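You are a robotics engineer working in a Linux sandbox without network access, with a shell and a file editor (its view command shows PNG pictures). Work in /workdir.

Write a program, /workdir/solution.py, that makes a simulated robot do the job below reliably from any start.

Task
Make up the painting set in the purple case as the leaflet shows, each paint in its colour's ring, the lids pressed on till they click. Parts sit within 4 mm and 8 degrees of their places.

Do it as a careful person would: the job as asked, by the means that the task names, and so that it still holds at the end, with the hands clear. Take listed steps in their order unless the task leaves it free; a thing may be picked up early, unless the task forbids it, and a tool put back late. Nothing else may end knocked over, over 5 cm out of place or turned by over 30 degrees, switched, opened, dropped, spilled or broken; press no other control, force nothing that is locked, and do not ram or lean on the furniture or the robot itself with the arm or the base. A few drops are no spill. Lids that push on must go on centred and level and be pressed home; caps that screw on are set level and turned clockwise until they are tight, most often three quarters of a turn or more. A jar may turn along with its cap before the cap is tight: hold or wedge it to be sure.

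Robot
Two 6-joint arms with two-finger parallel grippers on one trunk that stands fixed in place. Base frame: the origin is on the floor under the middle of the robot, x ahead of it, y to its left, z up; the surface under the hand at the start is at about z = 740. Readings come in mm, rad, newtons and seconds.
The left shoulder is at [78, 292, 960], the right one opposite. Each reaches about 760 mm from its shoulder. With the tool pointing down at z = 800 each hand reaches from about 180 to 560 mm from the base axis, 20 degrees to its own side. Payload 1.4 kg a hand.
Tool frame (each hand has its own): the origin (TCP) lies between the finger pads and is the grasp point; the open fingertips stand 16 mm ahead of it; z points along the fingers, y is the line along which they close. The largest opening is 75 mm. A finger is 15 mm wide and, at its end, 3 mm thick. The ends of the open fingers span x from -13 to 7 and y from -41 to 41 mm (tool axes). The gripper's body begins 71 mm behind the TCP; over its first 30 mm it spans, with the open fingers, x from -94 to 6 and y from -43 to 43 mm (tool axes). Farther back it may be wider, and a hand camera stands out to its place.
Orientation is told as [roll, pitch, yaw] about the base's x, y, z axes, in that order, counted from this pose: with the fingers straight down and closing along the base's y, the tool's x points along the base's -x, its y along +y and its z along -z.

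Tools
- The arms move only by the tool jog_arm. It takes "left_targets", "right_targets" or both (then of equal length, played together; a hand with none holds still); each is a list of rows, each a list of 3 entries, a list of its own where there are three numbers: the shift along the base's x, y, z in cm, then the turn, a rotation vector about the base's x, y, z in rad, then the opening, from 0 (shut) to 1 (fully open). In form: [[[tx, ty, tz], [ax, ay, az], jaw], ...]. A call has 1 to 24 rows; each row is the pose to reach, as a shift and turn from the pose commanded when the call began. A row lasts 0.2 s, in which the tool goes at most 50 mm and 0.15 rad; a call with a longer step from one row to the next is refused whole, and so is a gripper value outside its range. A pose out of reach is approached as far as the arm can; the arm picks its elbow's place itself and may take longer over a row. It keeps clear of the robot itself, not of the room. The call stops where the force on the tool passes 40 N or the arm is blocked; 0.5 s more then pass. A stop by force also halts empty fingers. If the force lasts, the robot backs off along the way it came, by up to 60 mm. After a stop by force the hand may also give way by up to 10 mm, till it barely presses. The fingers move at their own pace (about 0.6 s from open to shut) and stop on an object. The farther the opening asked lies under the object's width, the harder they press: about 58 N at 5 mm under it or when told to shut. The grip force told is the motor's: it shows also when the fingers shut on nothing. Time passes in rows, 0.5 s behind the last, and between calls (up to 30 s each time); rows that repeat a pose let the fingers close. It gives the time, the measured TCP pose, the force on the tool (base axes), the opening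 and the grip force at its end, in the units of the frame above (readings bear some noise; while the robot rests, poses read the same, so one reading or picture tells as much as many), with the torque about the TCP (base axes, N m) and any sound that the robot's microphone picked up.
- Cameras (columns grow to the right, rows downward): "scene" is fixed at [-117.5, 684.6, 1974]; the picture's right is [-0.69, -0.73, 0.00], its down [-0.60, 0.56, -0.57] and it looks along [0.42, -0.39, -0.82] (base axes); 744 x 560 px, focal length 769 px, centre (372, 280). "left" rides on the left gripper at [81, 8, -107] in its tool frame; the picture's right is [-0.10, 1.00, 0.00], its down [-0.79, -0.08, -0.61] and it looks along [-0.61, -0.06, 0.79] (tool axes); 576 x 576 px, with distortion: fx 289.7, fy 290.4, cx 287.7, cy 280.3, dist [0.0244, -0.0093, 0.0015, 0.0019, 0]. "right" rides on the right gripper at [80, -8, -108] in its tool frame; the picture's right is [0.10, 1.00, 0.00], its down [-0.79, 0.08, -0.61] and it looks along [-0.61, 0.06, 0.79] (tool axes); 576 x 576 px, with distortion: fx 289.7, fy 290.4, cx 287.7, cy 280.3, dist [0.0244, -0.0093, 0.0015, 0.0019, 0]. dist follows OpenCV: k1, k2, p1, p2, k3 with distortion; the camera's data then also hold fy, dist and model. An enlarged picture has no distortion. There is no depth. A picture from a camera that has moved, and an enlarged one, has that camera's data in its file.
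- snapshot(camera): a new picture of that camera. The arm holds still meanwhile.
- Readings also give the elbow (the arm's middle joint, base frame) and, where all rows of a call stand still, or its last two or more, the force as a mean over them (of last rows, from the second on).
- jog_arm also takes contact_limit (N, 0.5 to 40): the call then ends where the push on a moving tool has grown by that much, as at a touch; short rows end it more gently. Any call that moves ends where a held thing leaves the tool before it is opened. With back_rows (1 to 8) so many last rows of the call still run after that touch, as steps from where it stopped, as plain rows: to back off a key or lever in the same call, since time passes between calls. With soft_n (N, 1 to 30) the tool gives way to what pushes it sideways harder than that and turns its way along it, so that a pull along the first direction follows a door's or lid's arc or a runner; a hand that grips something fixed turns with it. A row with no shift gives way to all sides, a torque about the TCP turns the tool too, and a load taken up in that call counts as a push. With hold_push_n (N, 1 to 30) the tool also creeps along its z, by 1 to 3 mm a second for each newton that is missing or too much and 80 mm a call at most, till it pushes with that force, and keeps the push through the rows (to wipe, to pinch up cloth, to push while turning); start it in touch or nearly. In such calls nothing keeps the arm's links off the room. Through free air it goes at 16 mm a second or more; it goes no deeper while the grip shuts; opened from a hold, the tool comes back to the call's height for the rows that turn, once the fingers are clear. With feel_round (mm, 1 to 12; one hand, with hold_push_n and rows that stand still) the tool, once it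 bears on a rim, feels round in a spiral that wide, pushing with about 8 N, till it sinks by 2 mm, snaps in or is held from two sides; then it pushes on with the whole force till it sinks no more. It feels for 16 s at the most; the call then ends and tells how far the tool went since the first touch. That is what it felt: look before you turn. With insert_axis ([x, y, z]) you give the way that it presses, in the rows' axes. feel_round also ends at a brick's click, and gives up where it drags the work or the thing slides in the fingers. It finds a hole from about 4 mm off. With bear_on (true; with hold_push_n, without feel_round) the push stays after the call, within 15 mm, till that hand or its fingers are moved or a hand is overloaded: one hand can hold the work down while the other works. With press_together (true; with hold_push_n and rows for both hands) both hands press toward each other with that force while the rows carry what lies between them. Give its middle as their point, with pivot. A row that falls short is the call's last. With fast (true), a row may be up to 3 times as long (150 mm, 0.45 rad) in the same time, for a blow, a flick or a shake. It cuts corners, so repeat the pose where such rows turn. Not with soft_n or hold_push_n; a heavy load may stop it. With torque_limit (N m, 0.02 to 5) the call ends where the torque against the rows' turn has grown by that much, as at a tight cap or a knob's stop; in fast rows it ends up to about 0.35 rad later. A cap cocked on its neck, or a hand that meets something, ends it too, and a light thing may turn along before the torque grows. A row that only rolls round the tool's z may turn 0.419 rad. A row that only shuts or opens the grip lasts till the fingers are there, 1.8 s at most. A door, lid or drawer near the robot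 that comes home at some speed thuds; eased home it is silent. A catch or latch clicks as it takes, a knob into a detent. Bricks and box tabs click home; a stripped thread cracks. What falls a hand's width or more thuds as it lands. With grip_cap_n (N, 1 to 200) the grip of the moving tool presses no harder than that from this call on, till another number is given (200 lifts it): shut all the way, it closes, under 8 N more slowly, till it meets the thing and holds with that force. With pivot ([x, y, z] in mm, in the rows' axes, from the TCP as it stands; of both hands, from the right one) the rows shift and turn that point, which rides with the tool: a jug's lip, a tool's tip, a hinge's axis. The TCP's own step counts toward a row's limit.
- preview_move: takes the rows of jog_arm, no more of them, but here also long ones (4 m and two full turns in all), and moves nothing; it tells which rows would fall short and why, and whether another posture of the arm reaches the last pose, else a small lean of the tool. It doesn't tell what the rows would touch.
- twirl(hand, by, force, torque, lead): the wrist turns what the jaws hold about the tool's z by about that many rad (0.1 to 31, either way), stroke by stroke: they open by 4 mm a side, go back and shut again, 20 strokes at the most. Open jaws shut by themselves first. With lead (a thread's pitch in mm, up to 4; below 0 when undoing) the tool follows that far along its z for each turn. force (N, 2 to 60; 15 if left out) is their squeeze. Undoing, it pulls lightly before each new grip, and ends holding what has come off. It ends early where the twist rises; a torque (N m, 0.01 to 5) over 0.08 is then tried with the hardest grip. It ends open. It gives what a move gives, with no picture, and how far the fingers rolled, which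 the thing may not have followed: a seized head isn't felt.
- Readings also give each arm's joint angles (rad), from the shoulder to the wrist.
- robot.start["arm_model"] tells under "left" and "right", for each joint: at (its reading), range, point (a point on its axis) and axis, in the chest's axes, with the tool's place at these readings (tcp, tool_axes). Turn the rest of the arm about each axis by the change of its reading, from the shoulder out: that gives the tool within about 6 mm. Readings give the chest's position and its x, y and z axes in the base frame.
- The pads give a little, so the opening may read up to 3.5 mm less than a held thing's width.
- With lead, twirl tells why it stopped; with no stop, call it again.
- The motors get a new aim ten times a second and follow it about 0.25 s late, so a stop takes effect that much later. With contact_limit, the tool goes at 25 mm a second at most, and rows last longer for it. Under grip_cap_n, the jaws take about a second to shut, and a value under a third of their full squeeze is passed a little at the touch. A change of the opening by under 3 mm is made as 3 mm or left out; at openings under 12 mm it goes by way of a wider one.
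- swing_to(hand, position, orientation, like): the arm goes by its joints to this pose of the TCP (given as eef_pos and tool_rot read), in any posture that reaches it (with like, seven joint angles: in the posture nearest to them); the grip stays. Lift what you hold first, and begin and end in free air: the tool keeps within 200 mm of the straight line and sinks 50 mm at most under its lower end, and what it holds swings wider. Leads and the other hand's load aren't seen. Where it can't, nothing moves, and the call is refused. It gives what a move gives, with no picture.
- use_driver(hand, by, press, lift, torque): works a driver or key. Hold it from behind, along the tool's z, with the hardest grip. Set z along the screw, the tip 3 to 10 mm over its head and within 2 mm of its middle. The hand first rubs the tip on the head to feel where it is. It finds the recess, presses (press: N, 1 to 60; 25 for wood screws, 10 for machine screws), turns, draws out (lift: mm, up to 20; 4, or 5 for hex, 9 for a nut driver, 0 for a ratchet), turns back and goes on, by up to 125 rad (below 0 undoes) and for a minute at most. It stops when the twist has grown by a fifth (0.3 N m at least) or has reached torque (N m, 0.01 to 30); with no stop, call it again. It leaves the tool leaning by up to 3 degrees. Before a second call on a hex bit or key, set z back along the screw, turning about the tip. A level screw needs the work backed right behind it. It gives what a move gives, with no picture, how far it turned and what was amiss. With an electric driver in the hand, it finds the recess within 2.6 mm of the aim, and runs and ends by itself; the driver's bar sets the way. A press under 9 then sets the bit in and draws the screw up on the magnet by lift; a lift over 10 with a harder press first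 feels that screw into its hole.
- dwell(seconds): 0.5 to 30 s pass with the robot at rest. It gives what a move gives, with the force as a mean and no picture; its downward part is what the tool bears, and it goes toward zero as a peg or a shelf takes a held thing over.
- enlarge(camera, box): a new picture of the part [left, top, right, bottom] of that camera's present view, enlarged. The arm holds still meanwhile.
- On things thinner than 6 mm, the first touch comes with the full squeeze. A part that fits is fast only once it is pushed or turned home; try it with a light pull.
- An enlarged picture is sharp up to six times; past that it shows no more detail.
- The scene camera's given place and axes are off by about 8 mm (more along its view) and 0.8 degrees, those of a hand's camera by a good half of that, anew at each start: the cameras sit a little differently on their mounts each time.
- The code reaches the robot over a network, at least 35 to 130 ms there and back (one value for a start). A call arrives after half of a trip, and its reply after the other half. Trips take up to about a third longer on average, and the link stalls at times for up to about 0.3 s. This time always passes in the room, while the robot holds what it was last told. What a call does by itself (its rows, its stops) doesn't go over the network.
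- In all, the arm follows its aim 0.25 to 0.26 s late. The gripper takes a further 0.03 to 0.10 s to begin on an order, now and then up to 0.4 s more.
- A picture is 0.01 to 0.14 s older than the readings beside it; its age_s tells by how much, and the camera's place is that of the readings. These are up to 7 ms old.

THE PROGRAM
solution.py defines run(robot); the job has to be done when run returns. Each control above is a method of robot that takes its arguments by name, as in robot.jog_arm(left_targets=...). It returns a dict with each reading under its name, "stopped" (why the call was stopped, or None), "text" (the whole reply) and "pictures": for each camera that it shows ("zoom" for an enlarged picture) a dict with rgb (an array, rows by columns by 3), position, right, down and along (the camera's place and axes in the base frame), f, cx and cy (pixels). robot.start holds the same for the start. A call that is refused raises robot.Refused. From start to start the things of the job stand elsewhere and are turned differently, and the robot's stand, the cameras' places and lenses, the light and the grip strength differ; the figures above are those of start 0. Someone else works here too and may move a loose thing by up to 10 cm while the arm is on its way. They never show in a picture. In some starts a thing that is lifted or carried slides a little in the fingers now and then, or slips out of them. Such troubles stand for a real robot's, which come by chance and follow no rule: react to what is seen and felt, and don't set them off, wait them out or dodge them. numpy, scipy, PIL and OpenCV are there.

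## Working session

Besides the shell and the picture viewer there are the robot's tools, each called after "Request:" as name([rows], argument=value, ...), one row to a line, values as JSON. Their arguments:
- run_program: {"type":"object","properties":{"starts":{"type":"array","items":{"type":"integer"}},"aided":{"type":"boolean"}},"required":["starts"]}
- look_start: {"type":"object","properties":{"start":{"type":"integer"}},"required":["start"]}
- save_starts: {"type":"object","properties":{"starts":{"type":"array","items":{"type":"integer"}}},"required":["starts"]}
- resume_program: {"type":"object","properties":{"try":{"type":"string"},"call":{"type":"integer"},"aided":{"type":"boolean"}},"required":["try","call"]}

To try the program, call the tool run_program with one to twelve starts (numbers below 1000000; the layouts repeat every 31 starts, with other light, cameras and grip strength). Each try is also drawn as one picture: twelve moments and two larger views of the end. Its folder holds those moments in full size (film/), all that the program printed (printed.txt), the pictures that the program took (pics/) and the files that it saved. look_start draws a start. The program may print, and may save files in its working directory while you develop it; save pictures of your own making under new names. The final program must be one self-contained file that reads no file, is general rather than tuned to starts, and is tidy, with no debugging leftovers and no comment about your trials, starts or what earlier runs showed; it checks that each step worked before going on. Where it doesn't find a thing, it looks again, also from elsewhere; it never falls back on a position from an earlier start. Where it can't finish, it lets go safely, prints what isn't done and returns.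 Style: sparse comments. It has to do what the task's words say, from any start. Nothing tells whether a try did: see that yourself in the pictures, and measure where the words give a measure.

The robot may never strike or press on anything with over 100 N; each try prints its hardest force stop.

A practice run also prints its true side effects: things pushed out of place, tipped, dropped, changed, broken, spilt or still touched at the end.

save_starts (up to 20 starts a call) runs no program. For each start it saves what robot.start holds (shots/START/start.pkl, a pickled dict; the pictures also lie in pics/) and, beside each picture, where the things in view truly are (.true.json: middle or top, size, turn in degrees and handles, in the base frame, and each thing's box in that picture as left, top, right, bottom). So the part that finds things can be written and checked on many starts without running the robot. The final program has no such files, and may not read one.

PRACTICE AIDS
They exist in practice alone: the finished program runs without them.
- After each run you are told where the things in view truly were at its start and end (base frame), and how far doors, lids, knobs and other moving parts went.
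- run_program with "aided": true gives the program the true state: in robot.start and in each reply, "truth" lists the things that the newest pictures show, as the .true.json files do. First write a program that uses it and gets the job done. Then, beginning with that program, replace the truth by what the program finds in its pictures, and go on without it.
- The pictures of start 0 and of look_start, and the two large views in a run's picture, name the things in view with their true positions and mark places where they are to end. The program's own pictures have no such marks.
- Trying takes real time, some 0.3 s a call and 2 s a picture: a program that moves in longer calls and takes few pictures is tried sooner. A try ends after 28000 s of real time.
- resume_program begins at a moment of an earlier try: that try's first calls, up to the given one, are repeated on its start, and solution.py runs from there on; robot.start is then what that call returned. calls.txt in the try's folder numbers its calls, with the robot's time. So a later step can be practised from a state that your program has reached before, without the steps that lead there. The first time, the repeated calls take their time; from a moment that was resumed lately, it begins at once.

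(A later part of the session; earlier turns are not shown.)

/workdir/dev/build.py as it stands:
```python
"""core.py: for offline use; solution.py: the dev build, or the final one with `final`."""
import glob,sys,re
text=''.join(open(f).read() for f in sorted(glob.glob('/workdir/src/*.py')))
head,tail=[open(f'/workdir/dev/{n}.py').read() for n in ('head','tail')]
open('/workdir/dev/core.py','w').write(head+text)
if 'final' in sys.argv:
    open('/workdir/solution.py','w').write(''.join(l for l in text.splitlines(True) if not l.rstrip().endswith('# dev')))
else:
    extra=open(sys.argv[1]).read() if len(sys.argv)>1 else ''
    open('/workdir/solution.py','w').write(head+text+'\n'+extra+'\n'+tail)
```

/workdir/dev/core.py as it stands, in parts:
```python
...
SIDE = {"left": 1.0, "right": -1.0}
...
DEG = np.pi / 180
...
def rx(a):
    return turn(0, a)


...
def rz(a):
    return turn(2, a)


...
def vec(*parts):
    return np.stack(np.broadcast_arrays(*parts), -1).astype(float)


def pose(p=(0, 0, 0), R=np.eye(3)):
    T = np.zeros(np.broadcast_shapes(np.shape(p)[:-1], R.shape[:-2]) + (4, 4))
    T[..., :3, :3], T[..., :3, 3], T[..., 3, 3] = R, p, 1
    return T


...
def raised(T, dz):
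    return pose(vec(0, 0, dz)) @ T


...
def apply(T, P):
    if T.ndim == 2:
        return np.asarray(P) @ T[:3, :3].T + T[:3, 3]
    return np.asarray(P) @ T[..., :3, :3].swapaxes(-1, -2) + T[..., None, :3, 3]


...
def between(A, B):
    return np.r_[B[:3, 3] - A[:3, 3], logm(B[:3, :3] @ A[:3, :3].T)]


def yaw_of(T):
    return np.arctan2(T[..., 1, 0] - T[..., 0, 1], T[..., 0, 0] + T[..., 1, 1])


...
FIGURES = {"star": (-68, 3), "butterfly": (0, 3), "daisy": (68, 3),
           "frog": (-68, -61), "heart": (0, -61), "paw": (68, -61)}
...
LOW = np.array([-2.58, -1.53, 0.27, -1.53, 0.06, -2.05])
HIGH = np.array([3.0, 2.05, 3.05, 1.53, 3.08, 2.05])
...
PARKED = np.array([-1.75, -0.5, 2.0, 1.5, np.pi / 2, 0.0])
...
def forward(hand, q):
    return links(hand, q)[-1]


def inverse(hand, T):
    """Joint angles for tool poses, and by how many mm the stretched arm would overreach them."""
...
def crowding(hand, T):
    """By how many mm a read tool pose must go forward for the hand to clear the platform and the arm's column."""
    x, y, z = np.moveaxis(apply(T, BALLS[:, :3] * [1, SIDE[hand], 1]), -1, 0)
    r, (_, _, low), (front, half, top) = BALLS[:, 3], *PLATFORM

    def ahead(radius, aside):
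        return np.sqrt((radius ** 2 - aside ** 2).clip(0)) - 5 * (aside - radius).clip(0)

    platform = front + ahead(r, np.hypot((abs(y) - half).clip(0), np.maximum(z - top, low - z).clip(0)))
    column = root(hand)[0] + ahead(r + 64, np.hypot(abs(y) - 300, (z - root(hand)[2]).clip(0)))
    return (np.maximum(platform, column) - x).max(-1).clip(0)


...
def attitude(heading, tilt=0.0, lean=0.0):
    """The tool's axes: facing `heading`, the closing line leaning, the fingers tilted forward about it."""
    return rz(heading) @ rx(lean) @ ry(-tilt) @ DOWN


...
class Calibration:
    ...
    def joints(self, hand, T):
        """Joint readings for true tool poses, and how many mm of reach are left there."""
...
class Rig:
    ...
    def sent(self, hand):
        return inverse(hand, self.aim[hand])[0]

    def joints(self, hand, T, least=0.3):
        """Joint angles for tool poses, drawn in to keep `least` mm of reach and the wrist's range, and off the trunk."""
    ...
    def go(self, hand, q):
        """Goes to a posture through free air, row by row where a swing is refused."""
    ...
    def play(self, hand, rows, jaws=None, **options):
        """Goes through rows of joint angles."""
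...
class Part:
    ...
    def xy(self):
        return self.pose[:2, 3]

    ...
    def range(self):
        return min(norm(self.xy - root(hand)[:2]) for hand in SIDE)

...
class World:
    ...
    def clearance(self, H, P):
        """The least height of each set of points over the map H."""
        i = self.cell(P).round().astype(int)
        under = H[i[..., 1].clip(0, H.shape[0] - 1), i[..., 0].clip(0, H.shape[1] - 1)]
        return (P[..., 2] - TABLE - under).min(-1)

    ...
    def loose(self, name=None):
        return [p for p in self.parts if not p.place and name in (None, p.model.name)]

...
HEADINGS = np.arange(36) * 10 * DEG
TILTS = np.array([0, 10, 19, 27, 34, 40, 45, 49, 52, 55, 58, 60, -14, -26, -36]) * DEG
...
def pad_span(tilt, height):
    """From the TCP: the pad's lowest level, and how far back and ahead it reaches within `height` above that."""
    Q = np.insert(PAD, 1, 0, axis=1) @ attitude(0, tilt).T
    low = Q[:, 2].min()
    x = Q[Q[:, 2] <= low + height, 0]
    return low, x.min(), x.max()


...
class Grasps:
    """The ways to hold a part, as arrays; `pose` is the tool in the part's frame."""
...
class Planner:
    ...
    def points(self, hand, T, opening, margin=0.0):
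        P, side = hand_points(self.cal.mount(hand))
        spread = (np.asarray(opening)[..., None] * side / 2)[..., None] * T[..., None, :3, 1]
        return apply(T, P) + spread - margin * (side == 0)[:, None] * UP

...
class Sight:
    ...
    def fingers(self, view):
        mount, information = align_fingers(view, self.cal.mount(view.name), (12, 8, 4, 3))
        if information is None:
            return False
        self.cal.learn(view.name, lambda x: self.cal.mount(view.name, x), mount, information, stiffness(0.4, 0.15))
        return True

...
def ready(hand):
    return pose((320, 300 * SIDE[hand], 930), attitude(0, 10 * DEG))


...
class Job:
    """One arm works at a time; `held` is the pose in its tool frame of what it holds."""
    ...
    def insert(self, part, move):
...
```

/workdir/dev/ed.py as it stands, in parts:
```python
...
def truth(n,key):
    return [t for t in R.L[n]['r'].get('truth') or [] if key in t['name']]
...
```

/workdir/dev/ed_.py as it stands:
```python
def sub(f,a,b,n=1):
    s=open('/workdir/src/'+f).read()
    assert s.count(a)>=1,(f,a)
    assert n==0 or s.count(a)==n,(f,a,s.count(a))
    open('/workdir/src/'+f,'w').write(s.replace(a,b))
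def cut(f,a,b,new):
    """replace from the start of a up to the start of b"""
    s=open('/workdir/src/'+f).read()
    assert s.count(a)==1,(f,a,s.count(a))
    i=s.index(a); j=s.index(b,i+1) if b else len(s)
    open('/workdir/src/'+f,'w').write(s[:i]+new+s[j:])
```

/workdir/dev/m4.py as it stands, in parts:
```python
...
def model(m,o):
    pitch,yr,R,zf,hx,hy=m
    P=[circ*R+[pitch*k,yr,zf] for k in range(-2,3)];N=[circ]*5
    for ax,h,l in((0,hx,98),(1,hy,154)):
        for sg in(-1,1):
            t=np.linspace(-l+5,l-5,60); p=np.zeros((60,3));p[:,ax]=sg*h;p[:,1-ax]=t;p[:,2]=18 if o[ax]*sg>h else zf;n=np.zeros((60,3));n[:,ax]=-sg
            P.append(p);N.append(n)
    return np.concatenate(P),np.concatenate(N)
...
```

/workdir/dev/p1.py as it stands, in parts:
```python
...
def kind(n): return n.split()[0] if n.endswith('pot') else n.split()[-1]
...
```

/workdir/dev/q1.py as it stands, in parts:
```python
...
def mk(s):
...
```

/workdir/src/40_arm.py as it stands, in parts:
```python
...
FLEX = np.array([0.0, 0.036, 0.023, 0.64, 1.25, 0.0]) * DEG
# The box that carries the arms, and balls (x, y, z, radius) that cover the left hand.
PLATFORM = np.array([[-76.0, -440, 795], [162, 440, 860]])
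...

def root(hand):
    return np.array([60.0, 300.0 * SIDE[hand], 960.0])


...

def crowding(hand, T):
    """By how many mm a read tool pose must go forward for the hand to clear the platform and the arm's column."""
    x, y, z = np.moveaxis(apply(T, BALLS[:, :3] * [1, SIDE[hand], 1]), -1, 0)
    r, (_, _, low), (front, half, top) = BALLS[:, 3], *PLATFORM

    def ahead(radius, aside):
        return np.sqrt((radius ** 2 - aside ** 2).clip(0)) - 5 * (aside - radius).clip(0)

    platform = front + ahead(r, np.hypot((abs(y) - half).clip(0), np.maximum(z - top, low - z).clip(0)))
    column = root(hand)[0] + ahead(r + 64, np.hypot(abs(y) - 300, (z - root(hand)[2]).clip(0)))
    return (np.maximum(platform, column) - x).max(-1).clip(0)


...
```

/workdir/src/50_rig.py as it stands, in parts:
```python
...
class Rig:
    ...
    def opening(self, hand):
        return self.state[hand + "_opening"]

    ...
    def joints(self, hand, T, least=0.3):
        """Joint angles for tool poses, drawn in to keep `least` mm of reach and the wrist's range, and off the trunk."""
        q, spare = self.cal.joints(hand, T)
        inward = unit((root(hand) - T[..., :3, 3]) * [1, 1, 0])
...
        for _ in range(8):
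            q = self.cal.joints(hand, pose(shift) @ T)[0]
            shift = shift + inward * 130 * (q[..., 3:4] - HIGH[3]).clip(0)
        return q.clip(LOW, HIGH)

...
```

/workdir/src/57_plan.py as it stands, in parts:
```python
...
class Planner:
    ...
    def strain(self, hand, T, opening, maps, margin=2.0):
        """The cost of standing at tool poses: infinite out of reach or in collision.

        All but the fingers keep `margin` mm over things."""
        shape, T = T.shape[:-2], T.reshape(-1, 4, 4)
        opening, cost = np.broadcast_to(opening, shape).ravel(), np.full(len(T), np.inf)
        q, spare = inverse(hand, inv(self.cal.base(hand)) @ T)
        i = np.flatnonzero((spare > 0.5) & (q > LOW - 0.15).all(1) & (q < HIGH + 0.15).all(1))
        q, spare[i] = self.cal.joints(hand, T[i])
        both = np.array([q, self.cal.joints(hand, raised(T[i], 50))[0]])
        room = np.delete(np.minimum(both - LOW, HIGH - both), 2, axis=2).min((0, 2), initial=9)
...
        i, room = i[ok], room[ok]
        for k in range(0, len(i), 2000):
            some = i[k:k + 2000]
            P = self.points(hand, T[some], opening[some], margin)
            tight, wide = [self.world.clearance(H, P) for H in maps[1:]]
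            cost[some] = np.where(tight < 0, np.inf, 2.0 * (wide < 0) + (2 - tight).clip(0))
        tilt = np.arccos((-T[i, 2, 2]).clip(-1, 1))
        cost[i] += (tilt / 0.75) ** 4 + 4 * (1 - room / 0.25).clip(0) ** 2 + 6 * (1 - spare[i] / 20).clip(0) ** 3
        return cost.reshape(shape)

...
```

```bash
cd /workdir; cat > dev/q2.py <<'E'
import sys; sys.path.insert(0,'dev')
from q1 import *
np.set_printoptions(suppress=True,precision=1,linewidth=190)
W=mk(24); P=Planner(W)
for p in W.parts: print(p.model.name,p.pose[:3,3],round(yaw_of(p.pose)/DEG))
p=min(W.loose('brush'),key=lambda p:p.xy[0]); g=Grasps(p.model)
T=p.pose@g.pose; h='left'
q,sp=W.cal.joints(h,T); q2=W.cal.joints(h,raised(T,50))[0]
c0=crowding(h,forward(h,q)); c1=crowding(h,forward(h,q2))
for k in range(len(T)):
    if abs(g.cost[k])<0.2: print(g.heading[k],round(TILTS[g.tilt[k]]/DEG),round(g.cost[k],1),q[k].round(2).tolist(),round(c0[k]),round(c1[k]))
E
python3 dev/q2.py; grep -n "PLAN\|SETBACK" runs/026_start24/notes.txt | head -50
```

```text
star [412. 459. 743.] 33
butterfly [194. 282. 740.] -162
daisy [340. 406. 743.] -5
frog [217. 531. 740.] -97
heart [450. 345. 743.] -51
paw [582. 458. 740.] 81
red [ 528. -299.  740.] -106
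yellow [ 416. -115.  740.] -9
green [ 277. -100.  740.] 20
blue [355. -35. 740.] 161
pink [ 265. -322.  740.] -52
lid [ 395. -196.  740.] 42
lid [ 587. -109.  740.] -130
brush [199. 394. 752.] -163
brush [241. 407. 752.] -163
9 0 0.2 [-0.34, 0.23, 2.59, 0.54, 1.59, -1.61] 16 11
9 0 0.0 [-0.34, 0.03, 2.8, 0.32, 1.58, -1.62] 28 26
9 0 0.2 [-0.36, -0.15, 3.0, 0.09, 1.56, -1.63] 38 38
9 10 0.2 [-0.49, 0.22, 2.56, 0.6, 1.45, -1.76] 18 11
9 10 0.0 [-0.53, 0.02, 2.76, 0.4, 1.41, -1.81] 31 29
9 10 0.2 [-0.6, -0.16, 2.96, 0.2, 1.35, -1.88] 41 41
9 19 0.2 [-0.62, 0.26, 2.51, 0.68, 1.33, -1.9] 21 15
9 19 0.0 [-0.69, 0.08, 2.7, 0.5, 1.27, -1.98] 34 33
9 19 0.2 [-0.8, -0.08, 2.88, 0.32, 1.19, -2.11] 44 44
9 27 0.2 [-0.73, 0.32, 2.46, 0.76, 1.24, -2.01] 24 19
9 27 0.0 [-0.81, 0.16, 2.63, 0.59, 1.17, -2.13] 36 35
9 27 0.2 [-0.94, 0.04, 2.79, 0.44, 1.09, -2.29] 46 45
9 34 0.2 [-0.81, 0.39, 2.4, 0.84, 1.17, -2.12] 26 24
9 34 0.0 [-0.91, 0.26, 2.56, 0.69, 1.1, -2.27] 38 37
9 34 0.2 [-1.03, 0.17, 2.7, 0.57, 1.02, -2.45] 47 47
9 40 0.2 [-0.88, 0.46, 2.35, 0.91, 1.11, -2.21] 29 27
9 40 0.0 [-0.98, 0.35, 2.49, 0.78, 1.06, -2.38] 39 39
9 40 0.2 [-1.1, 0.29, 2.61, 0.68, 0.98, -2.58] 49 47
9 45 0.2 [-0.94, 0.53, 2.3, 0.98, 1.08, -2.29] 30 30
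9 45 0.0 [-1.03, 0.43, 2.43, 0.87, 1.02, -2.46] 41 40
9 45 0.2 [-1.15, 0.38, 2.54, 0.77, 0.96, -2.68] 52 48
9 49 0.2 [-0.97, 0.58, 2.26, 1.03, 1.05, -2.35] 32 31
9 49 0.0 [-1.06, 0.5, 2.38, 0.93, 1.0, -2.53] 41 41
9 49 0.2 [-1.18, 0.46, 2.48, 0.85, 0.95, -2.75] 54 48
27 0 0.2 [-0.94, -0.02, 2.88, 0.11, 1.46, 0.94] 65 57
27 0 0.0 [-0.81, 0.11, 2.7, 0.33, 1.58, 1.05] 47 31
27 0 0.2 [-0.73, 0.27, 2.52, 0.54, 1.67, 1.15] 24 15
27 10 0.2 [-0.76, -0.15, 2.96, 0.07, 1.65, 1.12] 66 42
27 10 0.0 [-0.66, 0.02, 2.76, 0.3, 1.75, 1.2] 49 23
27 10 0.2 [-0.59, 0.21, 2.56, 0.52, 1.81, 1.28] 28 11
27 19 0.2 [-0.55, -0.21, 3.0, 0.06, 1.85, 1.31] 63 37
27 19 0.0 [-0.49, -0.01, 2.8, 0.29, 1.91, 1.36] 44 21
27 19 0.2 [-0.46, 0.19, 2.59, 0.52, 1.94, 1.41] 22 11
27 27 0.2 [-0.36, -0.19, 3.01, 0.08, 2.04, 1.5] 61 33
27 27 0.0 [-0.35, 0.01, 2.8, 0.31, 2.05, 1.52] 40 19
27 27 0.2 [-0.34, 0.21, 2.59, 0.53, 2.06, 1.53] 14 11
27 34 0.2 [-0.19, -0.1, 2.98, 0.13, 2.19, 1.7] 58 31
27 34 0.0 [-0.21, 0.07, 2.78, 0.35, 2.17, 1.67] 35 18
27 34 0.2 [-0.23, 0.25, 2.59, 0.56, 2.16, 1.65] 7 10
27 40 0.2 [-0.06, 0.01, 2.94, 0.19, 2.3, 1.89] 55 29
27 40 0.0 [-0.11, 0.15, 2.75, 0.4, 2.26, 1.82] 31 17
27 40 0.2 [-0.14, 0.31, 2.57, 0.6, 2.24, 1.76] 7 10
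27 45 0.2 [0.04, 0.13, 2.88, 0.27, 2.37, 2.05] 53 28
27 45 0.0 [-0.02, 0.23, 2.72, 0.46, 2.33, 1.95] 27 16
27 45 0.2 [-0.07, 0.37, 2.55, 0.65, 2.29, 1.87] 6 10
27 49 0.2 [0.11, 0.23, 2.83, 0.35, 2.42, 2.19] 50 27
27 49 0.0 [0.04, 0.3, 2.68, 0.52, 2.37, 2.05] 25 15
27 49 0.2 [-0.02, 0.42, 2.52, 0.69, 2.34, 1.95] 6 10
73:[144] SETBACK lid it was not found
101:[208] SETBACK lid it was not found
102:[209] PLAN frog [216.  535.2] left 0.00 frog 0.03
105:[212] PLAN frog [219.2 534.1] left 0.00 frog 0.03
117:[223] PLAN paw [587.  462.7] left 27.00 paw 0.53
120:[226] PLAN paw [585.1 457.8] left 27.00 paw 0.53
134:[239] PLAN star [413.5 460.6] left 0.00 star 0.92
137:[243] PLAN star [414.4 458.4] left 0.00 star 0.92
149:[253] PLAN daisy [339.5 410.1] left 0.00 daisy 0.00
152:[257] PLAN daisy [340.2 409. ] left 0.00 daisy 0.00
164:[268] PLAN heart [450.9 348.8] left 0.00 heart 0.04
167:[272] PLAN heart [450.5 348.6] left 0.00 heart 0.04
179:[283] PLAN brush [241.4 412. ] left 12.00 slot 1 0.18
182:[286] PLAN brush [239.9 412.7] left 12.00 slot 1 0.18
194:[296] PLAN brush [198.8 399. ] left 36.00 slot 2 3.54
197:[299] PLAN brush [187.  430.9] left 36.00 slot 2 5.54
206:[305] PLAN brush [197.8 399.3] left 36.00 slot 2 2.07
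209:[309] PLAN brush [188.1 431.2] left 36.00 slot 2 5.54
218:[315] PLAN brush [197.9 399.3] left 36.00 slot 2 2.07
221:[319] PLAN brush [187.1 431. ] left 36.00 slot 2 5.54
222:[319] SETBACK brush it does not lie still
226:[324] PLAN brush [198.5 397.3] left 36.00 slot 2 3.43
234:[329] PLAN brush [188.3 430.7] left 36.00 slot 2 5.54
243:[335] PLAN brush [198.  399.4] left 36.00 slot 2 2.07
246:[339] PLAN brush [187.3 431. ] left 36.00 slot 2 5.54
255:[345] PLAN brush [198.  399.5] left 36.00 slot 2 2.51
263:[350] PLAN brush [187.1 431. ] left 36.00 slot 2 5.54
264:[350] SETBACK brush it does not lie still
268:[352] SETBACK brush stopped in row 6 (left hand): 
272:[354] SETBACK brush stopped in row 5 (left hand): 
276:[359] PLAN brush [198.7 397.4] left 36.00 slot 2 3.54
284:[363] PLAN brush [198.  399.9] left 36.00 slot 2 2.77
293:[371] SETBACK brush the fingers missed it
297:[376] PLAN brush [173.6 396.6] left 47.88 None 14.11
305:[380] SETBACK brush there is no way to take it
309:[385] PLAN brush [173.7 396.4] left 47.88 None 14.98
317:[389] PLAN brush [163.8 426.5] left 48.00 slot 2 6.30
325:[393] SETBACK brush there is no way to take it
329:[398] PLAN brush [173.6 396.2] left 47.88 None 14.98
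337:[402] SETBACK brush there is no way to take it
338:[403] PLAN blue [356.3 -37.7] left 0.00 blue 0.00
341:[407] PLAN blue [354.3 -32.7] left 0.00 blue 0.00
353:[418] PLAN green [278.  -97.1] left 0.00 green 0.00
356:[421] PLAN green [275.8 -96.7] left 0.00 green 0.00
368:[431] PLAN yellow [ 417.5 -111.1] left 19.00 yellow 0.12
371:[434] PLAN yellow [ 415.3 -112.2] left 19.00 yellow 0.12
383:[444] PLAN red [ 534.6 -296.6] right 34.00 red 2.45
386:[450] PLAN red [ 528.6 -294.8] right 34.00 red 1.45
400:[462] PLAN pink [ 265.3 -318.1] right 0.00 pink 0.00
403:[465] PLAN pink [ 265.3 -318.7] right 0.00 pink 0.00
```

Request:
look_start(start=24)

```text
clock: 0.0
left_eef_pos: [307.5, 337.7, 959.3]
left_tool_rot: [-0.004, -0.004, -0.007]
left_force: [-0.7, 0.4, 0.2]
left_ft_torque: [0.02, 0.01, 0.02]
left_opening: 74.9
left_gripper_force: 0.0
left_joint angles: [-0.131, 0.084, 0.0, 1.82, 1.234, 1.566, -0.138]
left_elbow: [102.1, 305.0, 1222.9]
right_eef_pos: [316.4, -348.1, 956.8]
right_tool_rot: [-0.012, 0.003, -0.004]
right_force: [0.3, 0.8, -0.8]
right_ft_torque: [0.01, 0.02, -0.02]
right_opening: 74.9
right_gripper_force: 0.1
right_joint angles: [-0.152, 0.129, 0.0, 1.78, 1.234, 1.583, -0.15]
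right_elbow: [113.2, -308.0, 1221.9]
chest position: [-0.2, -0.0, 960.0]
chest axes: [[1.0, -0.0002, 0.0], [0.0002, 1.0, 0.0], [0.0, 0.0, 1.0]]
pictures: runs/028_start24/pics/000_scene.png, runs/028_start24/pics/000_right.png, runs/028_start24/pics/000_left.png
```

View /workdir/runs/028_start24/pics/000_scene.png

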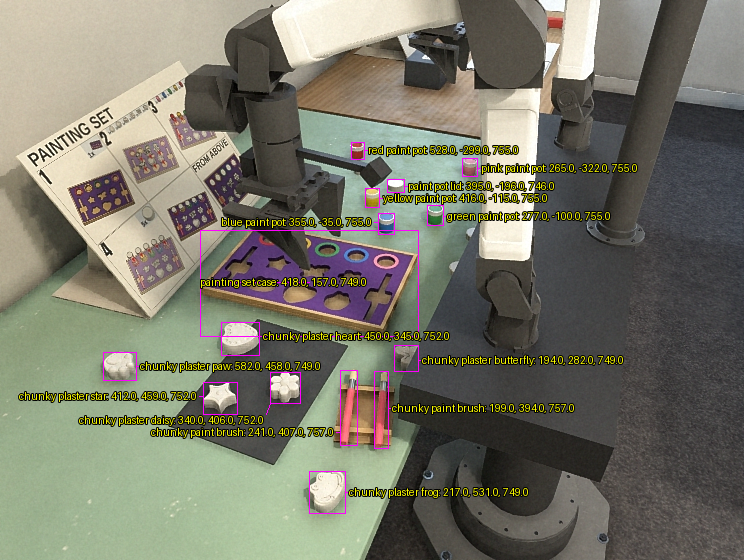

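```bash
cd /workdir; cat > dev/nb.py <<'E'
import sys; sys.path.insert(0,'dev')
from p1 import *; from common import *
out=[]
for s in range(31):
    for t in truth(s):
        if t['centre'][0]<250: out.append((round(t['centre'][0]),round(t['centre'][1]),s,kind(t['name']),round(t['yaw'])))
for o in sorted(out): print(o,end=' ')
E
python3 dev/nb.py; sed -n 283,300p runs/026_start24/notes.txt
```

```text
(190, -71, 21, 'butterfly', 55) (190, 135, 26, 'daisy', -163) (194, 282, 24, 'butterfly', -162) (199, 89, 28, 'red', -140) (199, 394, 24, 'brush', -163) (202, 220, 28, 'butterfly', -48) (202, 290, 12, 'brush', 174) (204, -307, 28, 'green', -125) (204, -163, 21, 'lid', -36) (208, 487, 29, 'brush', 177) (212, 283, 21, 'brush', -165) (214, 33, 26, 'star', -19) (217, 99, 21, 'heart', 165) (217, 531, 24, 'frog', -97) (218, 287, 26, 'brush', 173) (224, -278, 29, 'red', -128) (231, 404, 28, 'brush', 177) (231, 613, 29, 'daisy', 101) (233, 204, 25, 'brush', -177) (235, -220, 25, 'red', -68) (238, -350, 22, 'blue', 153) (238, 146, 20, 'lid', -116) (241, 407, 24, 'brush', -163) (244, -377, 26, 'green', 150) (246, 286, 12, 'brush', 174) (249, -68, 6, 'lid', 59) [363] lying brush [-0.  -0.  -0.2] 752.78 0.90 0.94 1.00
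[363] PLAN brush [198.  399.9] left 36.00 slot 2 2.77
[365] confirm brush [-1.2 -0.7 -1.1] [-1.4 -0.4  1.5] 0.81 0.71 0.82
[365] around [8.1 9.4 2.8] 6.49 [-0.3 -3.1  1.5] miss [ 9.4 10.   3.9] [ -0.7  -9.4 -18.3]
[367] confirm brush [ 0.2  3.4 -0.8] [-0.1 -0.   0.9] 0.06 0.15 1.00
[367] lying brush [-31.4  30.6   0.1] 751.82 0.83 0.88 0.82
[367] around [-41.2  27.5   2.7] -25.20 [  4.2  -0.1 178.2] miss [3.2 5.6 2.6] [  4.1  -4.6 -15.2]
[370] confirm brush [0. 0. 0.] [0. 0. 0.] 0.00 0.00 0.00
[370] around [-142.8    0.3    3.3] 103.93 [0.1 3.2 0.3] miss [-142.8    0.3    3.3] [  6.6  -0.1 -13.2]
[371] gripped 0.00 10.00 21.70
[371] SETBACK brush the fingers missed it
[375] closer butterfly [193.6 280.6 738.6] 0.78 ('butterfly', np.float64(0.8256023209630379))
[376] closer brush [173.7 395.4 748.8] 0.88 ('brush', np.float64(0.8406432645899286))
[376] scan left lost ['lid', 'lid']
[376] PLAN brush [173.6 396.6] left 47.88 None 14.11
[377] OUT OF REACH  [78.9, -194.7, 1192.0]
left joints allow a turn about the tool's z of: [2.094, 0.0]
chest position: [-0.2, -0.0, 960.0]
```

```bash
cd /workdir; cat > dev/q2.py <<'E'
import sys; sys.path.insert(0,'dev')
from q1 import *
import inspect
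exec(inspect.getsource(crowding).replace('.max(-1).clip(0)',''))
np.set_printoptions(suppress=True,precision=1,linewidth=190)
for s in map(int,sys.argv[1:]):
  W=mk(s); P=Planner(W)
  p=min(W.loose('brush'),key=lambda p:p.xy[0]); g=Grasps(p.model)
  T=p.pose@g.pose; h='left'
  q,sp=W.cal.joints(h,T); q2=W.cal.joints(h,raised(T,50))[0]
  c0=crowding(h,forward(h,q)); c1=crowding(h,forward(h,q2))
  ok=(q>LOW).all(1)&(q<HIGH).all(1)
  c=np.maximum(c0.max(1),c1.max(1))+100*~ok
  print(s,p.xy)
  for k in np.argsort(c)[:10]:
    print(g.heading[k],round(TILTS[g.tilt[k]]/DEG),round(np.sqrt(g.cost[k])/2/DEG),q[k].round(2).tolist(),round(c0[k].max()),c0[k].argmax(),round(c1[k].max()),c1[k].argmax())
E
python3 dev/q2.py 24 12 21 26;  python3 dev/q1.py 12 21 26 25 22 20 6; grep -h PLAN runs/026_start21/notes.txt | grep brush; ls runs | grep "start12\|start26"
```

```text
24 [199. 394.]
27 45 48 [-0.14, 0.87, 2.01, 1.2, 2.24, 1.71] -6 0 -6 0
27 49 48 [-0.1, 0.89, 2.01, 1.21, 2.28, 1.75] -6 0 -6 0
27 40 48 [-0.19, 0.85, 2.01, 1.19, 2.19, 1.66] -6 0 -6 0
27 34 48 [-0.25, 0.83, 2.0, 1.18, 2.14, 1.61] -6 0 -6 0
27 27 48 [-0.32, 0.82, 1.99, 1.18, 2.07, 1.55] -6 0 -6 0
27 19 48 [-0.4, 0.82, 1.97, 1.18, 1.99, 1.5] -5 0 -5 0
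9 27 48 [-0.6, 0.87, 1.9, 1.29, 1.34, -1.77] -4 1 -4 1
9 19 48 [-0.52, 0.85, 1.92, 1.26, 1.41, -1.71] -4 1 -4 1
27 10 48 [-0.5, 0.82, 1.95, 1.18, 1.9, 1.44] -4 0 -4 0
9 10 48 [-0.43, 0.83, 1.96, 1.21, 1.5, -1.65] -4 1 -4 1
12 [202. 290.]
9 34 48 [-0.14, 0.83, 2.03, 1.21, 1.16, -1.74] -8 1 -8 1
9 40 48 [-0.2, 0.86, 2.02, 1.24, 1.12, -1.8] -8 1 -8 1
9 45 48 [-0.26, 0.89, 2.01, 1.26, 1.08, -1.84] -8 1 -8 1
9 27 48 [-0.06, 0.81, 2.04, 1.19, 1.22, -1.69] -8 1 -8 1
9 49 48 [-0.3, 0.91, 2.0, 1.28, 1.05, -1.88] -8 1 -8 1
9 19 48 [0.03, 0.79, 2.05, 1.16, 1.3, -1.63] -8 1 -8 1
27 27 48 [0.24, 0.8, 2.05, 1.17, 1.94, 1.66] -8 0 -7 0
27 34 48 [0.31, 0.82, 2.05, 1.2, 2.0, 1.72] -7 0 -7 0
27 40 48 [0.38, 0.85, 2.04, 1.22, 2.05, 1.77] -7 0 -7 0
27 19 48 [0.15, 0.79, 2.06, 1.15, 1.87, 1.6] -7 0 -7 0
21 [212. 283.]
27 45 48 [0.26, 0.94, 1.89, 1.37, 1.93, 1.93] -19 0 -19 0
27 40 48 [0.21, 0.91, 1.91, 1.33, 1.89, 1.89] -19 0 -19 0
27 49 48 [0.3, 0.96, 1.87, 1.39, 1.96, 1.96] -19 0 -19 0
27 34 48 [0.15, 0.87, 1.94, 1.3, 1.84, 1.85] -19 0 -19 0
27 27 48 [0.08, 0.84, 1.97, 1.26, 1.78, 1.8] -18 0 -18 0
27 19 48 [-0.01, 0.82, 2.0, 1.21, 1.71, 1.74] -18 0 -18 0
9 27 48 [-0.21, 0.78, 2.08, 1.11, 1.06, -1.53] -18 1 -18 1
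9 34 48 [-0.29, 0.8, 2.09, 1.11, 1.0, -1.59] -18 1 -17 1
9 19 48 [-0.13, 0.78, 2.06, 1.11, 1.14, -1.47] -18 1 -17 1
9 10 48 [-0.03, 0.79, 2.04, 1.12, 1.22, -1.4] -17 1 -17 1
26 [218. 287.]
9 40 48 [-0.17, 0.89, 1.94, 1.28, 1.11, -1.79] -24 1 -24 1
9 34 48 [-0.11, 0.86, 1.95, 1.26, 1.16, -1.74] -24 1 -24 1
9 45 48 [-0.23, 0.91, 1.93, 1.3, 1.06, -1.83] -24 1 -24 1
9 27 48 [-0.04, 0.84, 1.96, 1.23, 1.22, -1.69] -24 1 -24 1
9 49 48 [-0.27, 0.94, 1.93, 1.32, 1.03, -1.87] -24 1 -24 1
9 19 48 [0.04, 0.82, 1.97, 1.21, 1.3, -1.63] -24 1 -24 1
27 27 48 [0.24, 0.83, 1.97, 1.22, 1.95, 1.65] -24 0 -23 0
27 34 48 [0.32, 0.85, 1.97, 1.24, 2.01, 1.71] -23 0 -23 0
27 19 48 [0.16, 0.82, 1.98, 1.2, 1.87, 1.6] -23 0 -23 0
27 40 48 [0.38, 0.88, 1.96, 1.26, 2.07, 1.76] -23 0 -23 0
12 L 12 
21 L 3 
26 L 1 
25 L 2 hear:l34(11)tl0
22 L 1 
20 L 2 butt:l34(11)tl0
6 L 1 
[133] PLAN brush [207.4 282.5] left 24.00 slot 2 1.80
[139] PLAN brush [205.3 285. ] left 24.00 slot 2 0.80
[149] PLAN brush [250.  293.6] left 22.35 slot 1 0.40
[152] PLAN brush [248.  294.7] left 22.35 slot 1 0.40
008_start12
010_start12
011_start26
015_start12
016_start12
018_start12
020_start12
022_start12
024_start26
```

```bash
cd /workdir; cat > dev/q2.py <<'E'
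import sys; sys.path.insert(0,'dev')
from q1 import *
import inspect,core
exec(inspect.getsource(crowding).replace('.max(-1).clip(0)',''))
np.set_printoptions(suppress=True,precision=1,linewidth=190)
for s in map(int,sys.argv[1:]):
  W=mk(s); P=Planner(W)
  p=min(W.loose('brush'),key=lambda p:p.xy[0]); h='left'
  for o in W.parts:
      if o.model.name in FIGURES: o.place=o.model.name
      elif o.model.name=='brush' and o is not p: o.place='slot 1'
  maps=P.maps(p)
  for i in (9,27):
    for tilt in TILTS[:8]:
      low, back, ahead = pad_span(tilt, 4); row=[]
      for lean in np.array([24,30,36,42,48])*DEG*(1 if i==9 else -1):
        best=None
        for sg in (1,-1):
          T=p.pose@pose((0, 0, 5), rz(HEADINGS[i]) @ rx(sg*lean)) @ pose((-(back + ahead) / 2, 0, -3.5 - low),attitude(0, tilt))
          q=W.cal.joints(h,np.array([T,raised(T,50)]))[0]
          c=crowding(h,forward(h,q)).max(); Q=P.points(h,T,24.,2.); cl=W.clearance(maps[1],Q)
          if best is None or c<best[0]: best=(c,cl,q[0,2])
        row.append('%4.0f %5.1f %4.2f'%best)
      print(i,round(tilt/DEG),' | '.join(row))
E
python3 dev/q2.py 24; sed -n 1,60p dev/x_body.py; sed -n 266,275p runs/026_start24/notes.txt
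```

```text
9 0    8   2.8 2.39 |    5   1.6 2.29 |    2   0.5 2.19 |   -0  -0.4 2.09 |   -4  -1.3 1.99
9 10    7   2.8 2.36 |    5   1.6 2.26 |    2   0.5 2.16 |   -1  -0.4 2.06 |   -4  -1.3 1.96
9 19    8   2.8 2.32 |    5   1.6 2.22 |    2   0.5 2.12 |   -1  -0.4 2.02 |   -4  -1.3 1.92
9 27   11   2.8 2.28 |    5   1.6 2.18 |    2   0.5 2.09 |   -1  -0.4 1.99 |   -4  -1.3 1.90
9 34   14   2.8 2.23 |    7   1.6 2.14 |    2   0.5 2.05 |   -1  -0.4 1.96 |   -4  -1.3 1.87
9 40   16   2.8 2.19 |   10   1.6 2.10 |    3   0.5 2.02 |   -0  -0.4 1.93 |   -4  -1.3 1.85
9 45   19   2.8 2.15 |   13   1.6 2.07 |    6   0.5 1.99 |   -0  -0.4 1.91 |   -3  -1.3 1.83
9 49   21   2.8 2.12 |   15   1.6 2.04 |    9   0.5 1.97 |    2  -0.4 1.89 |   -3  -1.3 1.81
27 0    8   2.8 2.32 |    6   1.6 2.23 |    3   0.5 2.13 |    0  -0.4 2.03 |   -3  -1.3 1.93
27 10    7   2.8 2.36 |    5   1.6 2.26 |    2   0.5 2.16 |   -1  -0.4 2.05 |   -4  -1.3 1.95
27 19    7   2.8 2.38 |    4   1.6 2.28 |    1   0.5 2.18 |   -2  -0.4 2.07 |   -5  -1.3 1.97
27 27    6   2.8 2.39 |    4   1.6 2.29 |    1   0.5 2.19 |   -2  -0.4 2.09 |   -6  -1.3 1.99
27 34    6   2.8 2.39 |    3   1.6 2.29 |    1   0.5 2.19 |   -3  -0.4 2.10 |   -6  -1.3 2.00
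27 40    6   2.8 2.38 |    3   1.6 2.29 |    0   0.5 2.19 |   -3  -0.4 2.10 |   -6  -1.3 2.01
27 45    6   2.8 2.37 |    3   1.6 2.28 |    0   0.5 2.19 |   -3  -0.4 2.10 |   -6  -1.3 2.01
27 49    6   2.8 2.36 |    3   1.6 2.27 |    0   0.5 2.18 |   -3  -0.4 2.10 |   -6  -1.3 2.01
def _run(self):
    rig=self.rig; rng=np.random.default_rng(1); import pickle
    for hand in SIDE: rig.go(hand,PARKED)
    out=[]
    for hand,count in (('left',900),('right',200)):
        rig.go(hand,inverse(hand,ready(hand))[0]); first=rig.aim[hand]; n=0
        while n<count:
            y=rng.uniform(-60,560)*SIDE[hand]; z=rng.choice([rng.uniform(745,830),rng.uniform(745,960)])
            az=np.arctan2(y-root(hand)[1],140)
            R=attitude(az+rng.uniform(-115,115)*DEG,rng.uniform(-45,60)*DEG,rng.uniform(-50,50)*DEG*(rng.random()<0.5))
            xs=np.arange(330,99,-10.); T=pose(vec(xs,y,z),R); q,sp=inverse(hand,T)
            ok=(sp>5)&(q>LOW+0.02).all(1)&(q<HIGH-0.02).all(1); c=crowding(T)
            if ok.sum()<6: continue
            i=np.flatnonzero(ok)
            if (np.diff(i)>1).any() or c[i[0]]>0 or xs[i[0]]<230 or xs[i[-1]]>190: continue
            A,B=T[i[0]],T[i[-1]]
            rows=[[(between(first,S)[:3]/10).tolist(),between(first,S)[3:].tolist(),j] for S,j in ((A,0.6),(B,0.6))]
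            try: t=rig.robot.preview_move(**{hand+'_targets':rows})['text']
            except rig.robot.Refused as e: t='REFUSED '+str(e)
            out.append((hand,A,B,t)); n+=1
            if n<4: print(t)
        rig.go(hand,PARKED)
    pickle.dump(out,open('body.pkl','wb'))
Job.run=_run
stops so far: 1
stopped in row 6 (left hand): the arm was blocked (arm near the robot's body); the commanded pose is now the measured one
[352] SETBACK brush stopped in row 6 (left hand): 
[353] STOP hest axes: [[1.0, 0.0, 0.0], [0.0, 1.0, 0.0], [0.0, 0.0, 1.0]]
stops so far: 2
stopped in row 5 (left hand): the arm was blocked (arm near the robot's body); the commanded pose is now the measured one
[354] SETBACK brush stopped in row 5 (left hand): 
[358] closer butterfly [193.7 282.3 740.2] 0.88 ('butterfly', np.float64(0.8702328373368232))
[359] closer brush [198.7 397.5 751.8] 0.97 ('brush', np.float64(0.9573927434319309))
[359] scan left lost ['lid', 'lid']
```

```bash
cd /workdir; cat > dev/x_body2.py <<'E'
def _run(self):
    rig=self.rig; hand='left'
    for h in SIDE: rig.go(h,PARKED)
    rig.go(hand,inverse(hand,ready(hand))[0]); first=rig.aim[hand]
    for real,jaw in ((75,75),(75,24),(24,24),(24,75),(45,45)):
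        rig.play(hand,[rig.sent(hand)]*4,real)
        for z,lean,head,tilt in ((800,36,-90,20),(760,36,-90,20),(780,36,-90,20),(800,48,-90,20),(800,-36,90,20),(830,36,-90,30)):
            best=None
            for sg in (1,-1):
                R=attitude(head*DEG,tilt*DEG,sg*lean*DEG)
                if R[0,2]<0: best=R
            A,B=pose((260,330,z),best),pose((150,330,z),best)
            rows=[[(between(first,S)[:3]/10).tolist(),between(first,S)[3:].tolist(),jaw/75] for S in (A,B)]
            t=rig.robot.preview_move(**{hand+'_targets':rows})['text']
            import re
            print(real,jaw,z,lean,head,'model',round(float(crowding(hand,B))),re.findall(r'row 2[^\n]{0,70}',t) or t[:200])
    rig.go(hand,PARKED)
Job.run=_run
E
python3 dev/build.py dev/x_body2.py
```

```text
(no output)
```

Request:
run_program(starts=[24], aided=true)

```text
start 24: the program ran to its end; ended at 17 s after 39 calls; force stops 0; side effects: none; picture: runs/029_start24/film.png
truly, at the start (base frame, mm): painting set case middle [418.0, 157.0, 749.0], turned -176.0 degrees; chunky plaster star middle [412.0, 459.0, 752.0], turned 33.0 degrees; chunky plaster butterfly middle [194.0, 282.0, 749.0], turned -162.0 degrees; chunky plaster daisy middle [340.0, 406.0, 752.0], turned -5.0 degrees; chunky plaster frog middle [217.0, 531.0, 749.0], turned -97.0 degrees; chunky plaster heart middle [450.0, 345.0, 752.0], turned -51.0 degrees; chunky plaster paw middle [582.0, 458.0, 749.0], turned 81.0 degrees; red paint pot middle [528.0, -299.0, 755.0], turned -106.0 degrees; yellow paint pot middle [416.0, -115.0, 755.0], turned -9.0 degrees; green paint pot middle [277.0, -100.0, 755.0], turned 20.0 degrees; blue paint pot middle [355.0, -35.0, 755.0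], turned 161.0 degrees; pink paint pot middle [265.0, -322.0, 755.0], turned -52.0 degrees; chunky paint brush middle [199.0, 394.0, 757.0], turned -163.0 degrees; chunky paint brush middle [241.0, 407.0, 757.0], turned -163.0 degrees; paint pot lid middle [395.0, -196.0, 746.0], turned 42.0 degrees; paint pot lid middle [587.0, -109.0, 746.0], turned -130.0 degrees
truly, at the end (base frame, mm): painting set case middle [418.0, 157.0, 749.0], turned -176.0 degrees; chunky plaster star middle [412.0, 459.0, 752.0], turned 33.0 degrees; chunky plaster butterfly middle [194.0, 282.0, 749.0], turned -162.0 degrees; chunky plaster daisy middle [340.0, 406.0, 752.0], turned -5.0 degrees; chunky plaster frog middle [217.0, 531.0, 749.0], turned -97.0 degrees; chunky plaster heart middle [450.0, 345.0, 752.0], turned -51.0 degrees; chunky plaster paw middle [582.0, 458.0, 749.0], turned 81.0 degrees; red paint pot middle [528.0, -299.0, 755.0], turned -106.0 degrees; yellow paint pot middle [416.0, -115.0, 755.0], turned -9.0 degrees; green paint pot middle [277.0, -100.0, 755.0], turned 20.0 degrees; blue paint pot middle [355.0, -35.0, 755.0], turned 161.0 degrees; pink paint pot middle [265.0, -322.0, 755.0], turned -52.0 degrees; chunky paint brush middle [199.0, 394.0, 757.0], turned -163.0 degrees; chunky paint brush middle [241.0, 407.0, 757.0], turned -163.0 degrees; paint pot lid middle [395.0, -196.0, 746.0], turned 42.0 degrees; paint pot lid middle [587.0, -109.0, 746.0], turned -130.0 degrees
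the robot's body; short by 58.0 mm and 0.0"]
75 24 760 36 -90 model 50 ["row 2 (row 2: the arm would meet the robot's body; short by 46.0 mm and 0.0"]
75 24 780 36 -90 model 58 ["row 2 (row 2: the arm would meet the robot's body; short by 55.0 mm and 0.0"]
75 24 800 48 -90 model 53 ["row 2 (row 2: the arm would meet the robot's body; short by 55.0 mm and 0.0"]
75 24 800 -36 90 model 58 ["row 2 (row 2: the arm would meet the robot's body; short by 58.0 mm and 0.0"]
75 24 830 36 -90 model 58 ["row 2 (row 2: the arm would meet the robot's body; short by 58.0 mm and 0.0"]
24 24 800 36 -90 model 58 ["row 2 (row 2: the arm would meet the robot's body; short by 38.0 mm and 0.0"]
24 24 760 36 -90 model 50 ["row 2 (row 2: the arm would meet the robot's body; short by 24.0 mm and 0.0"]
24 24 780 36 -90 model 58 ["row 2 (row 2: the arm would meet the robot's body; short by 28.0 mm and 0.0"]
24 24 800 48 -90 model 53 ["row 2 (row 2: the arm would meet the robot's body; short by 37.0 mm and 0.0"]
24 24 800 -36 90 model 58 ["row 2 (row 2: the arm would meet the robot's body; short by 38.0 mm and 0.0"]
24 24 830 36 -90 model 58 ["row 2 (row 2: the arm would meet the robot's body; short by 38.0 mm and 0.0"]
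24 75 800 36 -90 model 58 ["row 2 (row 2: the arm would meet the robot's body; short by 38.0 mm and 0.0"]
24 75 760 36 -90 model 50 ["row 2 (row 2: the arm would meet the robot's body; short by 24.0 mm and 0.0"]
24 75 780 36 -90 model 58 ["row 2 (row 2: the arm would meet the robot's body; short by 28.0 mm and 0.0"]
24 75 800 48 -90 model 53 ["row 2 (row 2: the arm would meet the robot's body; short by 37.0 mm and 0.0"]
24 75 800 -36 90 model 58 ["row 2 (row 2: the arm would meet the robot's body; short by 38.0 mm and 0.0"]
24 75 830 36 -90 model 58 ["row 2 (row 2: the arm would meet the robot's body; short by 38.0 mm and 0.0"]
45 45 800 36 -90 model 58 ["row 2 (row 2: the arm would meet the robot's body; short by 46.0 mm and 0.0"]
45 45 760 36 -90 model 50 ["row 2 (row 2: the arm would meet the robot's body; short by 33.0 mm and 0.0"]
45 45 780 36 -90 model 58 ["row 2 (row 2: the arm would meet the robot's body; short by 40.0 mm and 0.0"]
45 45 800 48 -90 model 53 ["row 2 (row 2: the arm would meet the robot's body; short by 46.0 mm and 0.0"]
45 45 800 -36 90 model 58 ["row 2 (row 2: the arm would meet the robot's body; short by 46.0 mm and 0.0"]
45 45 830 36 -90 model 58 ["row 2 (row 2: the arm would meet the robot's body; short by 46.0 mm and 0.0"]
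[39] clock 17.10
```

```bash
cd /workdir/dev; python3 - <<'E'
from ed_ import *
cut('40_arm.py','# The box that carries','def root(hand)','''# The box that carries the arms, and balls (x, y, z, radius) that cover the open left hand; the first two are its fingers.
PLATFORM = np.array([[-76.0, -440, 795], [162, 440, 860]])
BALLS = np.array([(-3, 32, 1, 20), (-3, -32, 1, 20), (0, 47, -47, 19), (0, -47, -47, 19), (-79, 47, -66, 22),
                  (-79, -47, -66, 22), (-38, 23, -57, 39), (-38, -23, -57, 39), (89, 10, -123, 16), (-30, 9, -172, 46)])


''')
sub('40_arm.py','def crowding(hand, T):','def crowding(hand, T, opening):')
sub('40_arm.py','''    x, y, z = np.moveaxis(apply(T, BALLS[:, :3] * [1, SIDE[hand], 1]), -1, 0)
''','''    P = apply(T, BALLS[:, :3] * [1, SIDE[hand], 1])
    shut = SIDE[hand] * (37.5 - np.maximum(opening, 50) / 2)[..., None] * T[..., :3, 1]
    P[..., :2, :] -= np.stack([shut, -shut], -2)
    x, y, z = np.moveaxis(P, -1, 0)
''')
sub('50_rig.py','''        shift = inward * (least - spare).clip(0)[..., None] + vec(crowding(hand, forward(hand, q)), 0, 0)
''','''        ahead = crowding(hand, forward(hand, q), self.opening(hand))
        shift = inward * (least - spare).clip(0)[..., None] + vec(ahead, 0, 0)
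''')
sub('57_plan.py','''        ok = (room > 0.03) & (spare[i] > 0.5) & (q[:, 2] < 2.6) & (crowding(hand, forward(hand, both)) == 0).all(0)
''','''        ok = (room > 0.03) & (spare[i] > 0.5) & (q[:, 2] < 2.6)
        ok &= (crowding(hand, forward(hand, both), opening[i]) == 0).all(0)
''')
E
cd ..; python3 dev/build.py;  python3 dev/q1.py $(seq 0 30)
```

```text
0 L 16 star:l54(3)Dl45 blue:l57(3)Dl45
1 L 2 pink:r0(9)tl27
2 L 1 
3 L 1 
4 L 1 
5 L 4 butt:r60(7)Dr49 red:r69(9)Dr55tl19
6 L 1 
7 L 4 hear:l34(11)tl19 red:r63(5)Dr52tl34
8 L 2 
9 L 2 
10 L 1 
11 L 1 
12 L 1 
13 L 3 red:r57(8)Dr52tl0
14 L 1 
15 L 1 
16 L 2 butt:r40(13)tr19
17 L 2 pink:r60(4)Dr45
18 L 1 
19 L 1 butt:l19(10)tr10
20 L 1 butt:l34(11)tl0
21 L 1 
22 L 1 
23 L 2 
24 L 1 
25 L 2 hear:l34(11)tl0
26 L 1 
27 L 1 
28 L 1 
29 L 1 
30 L 2 
```

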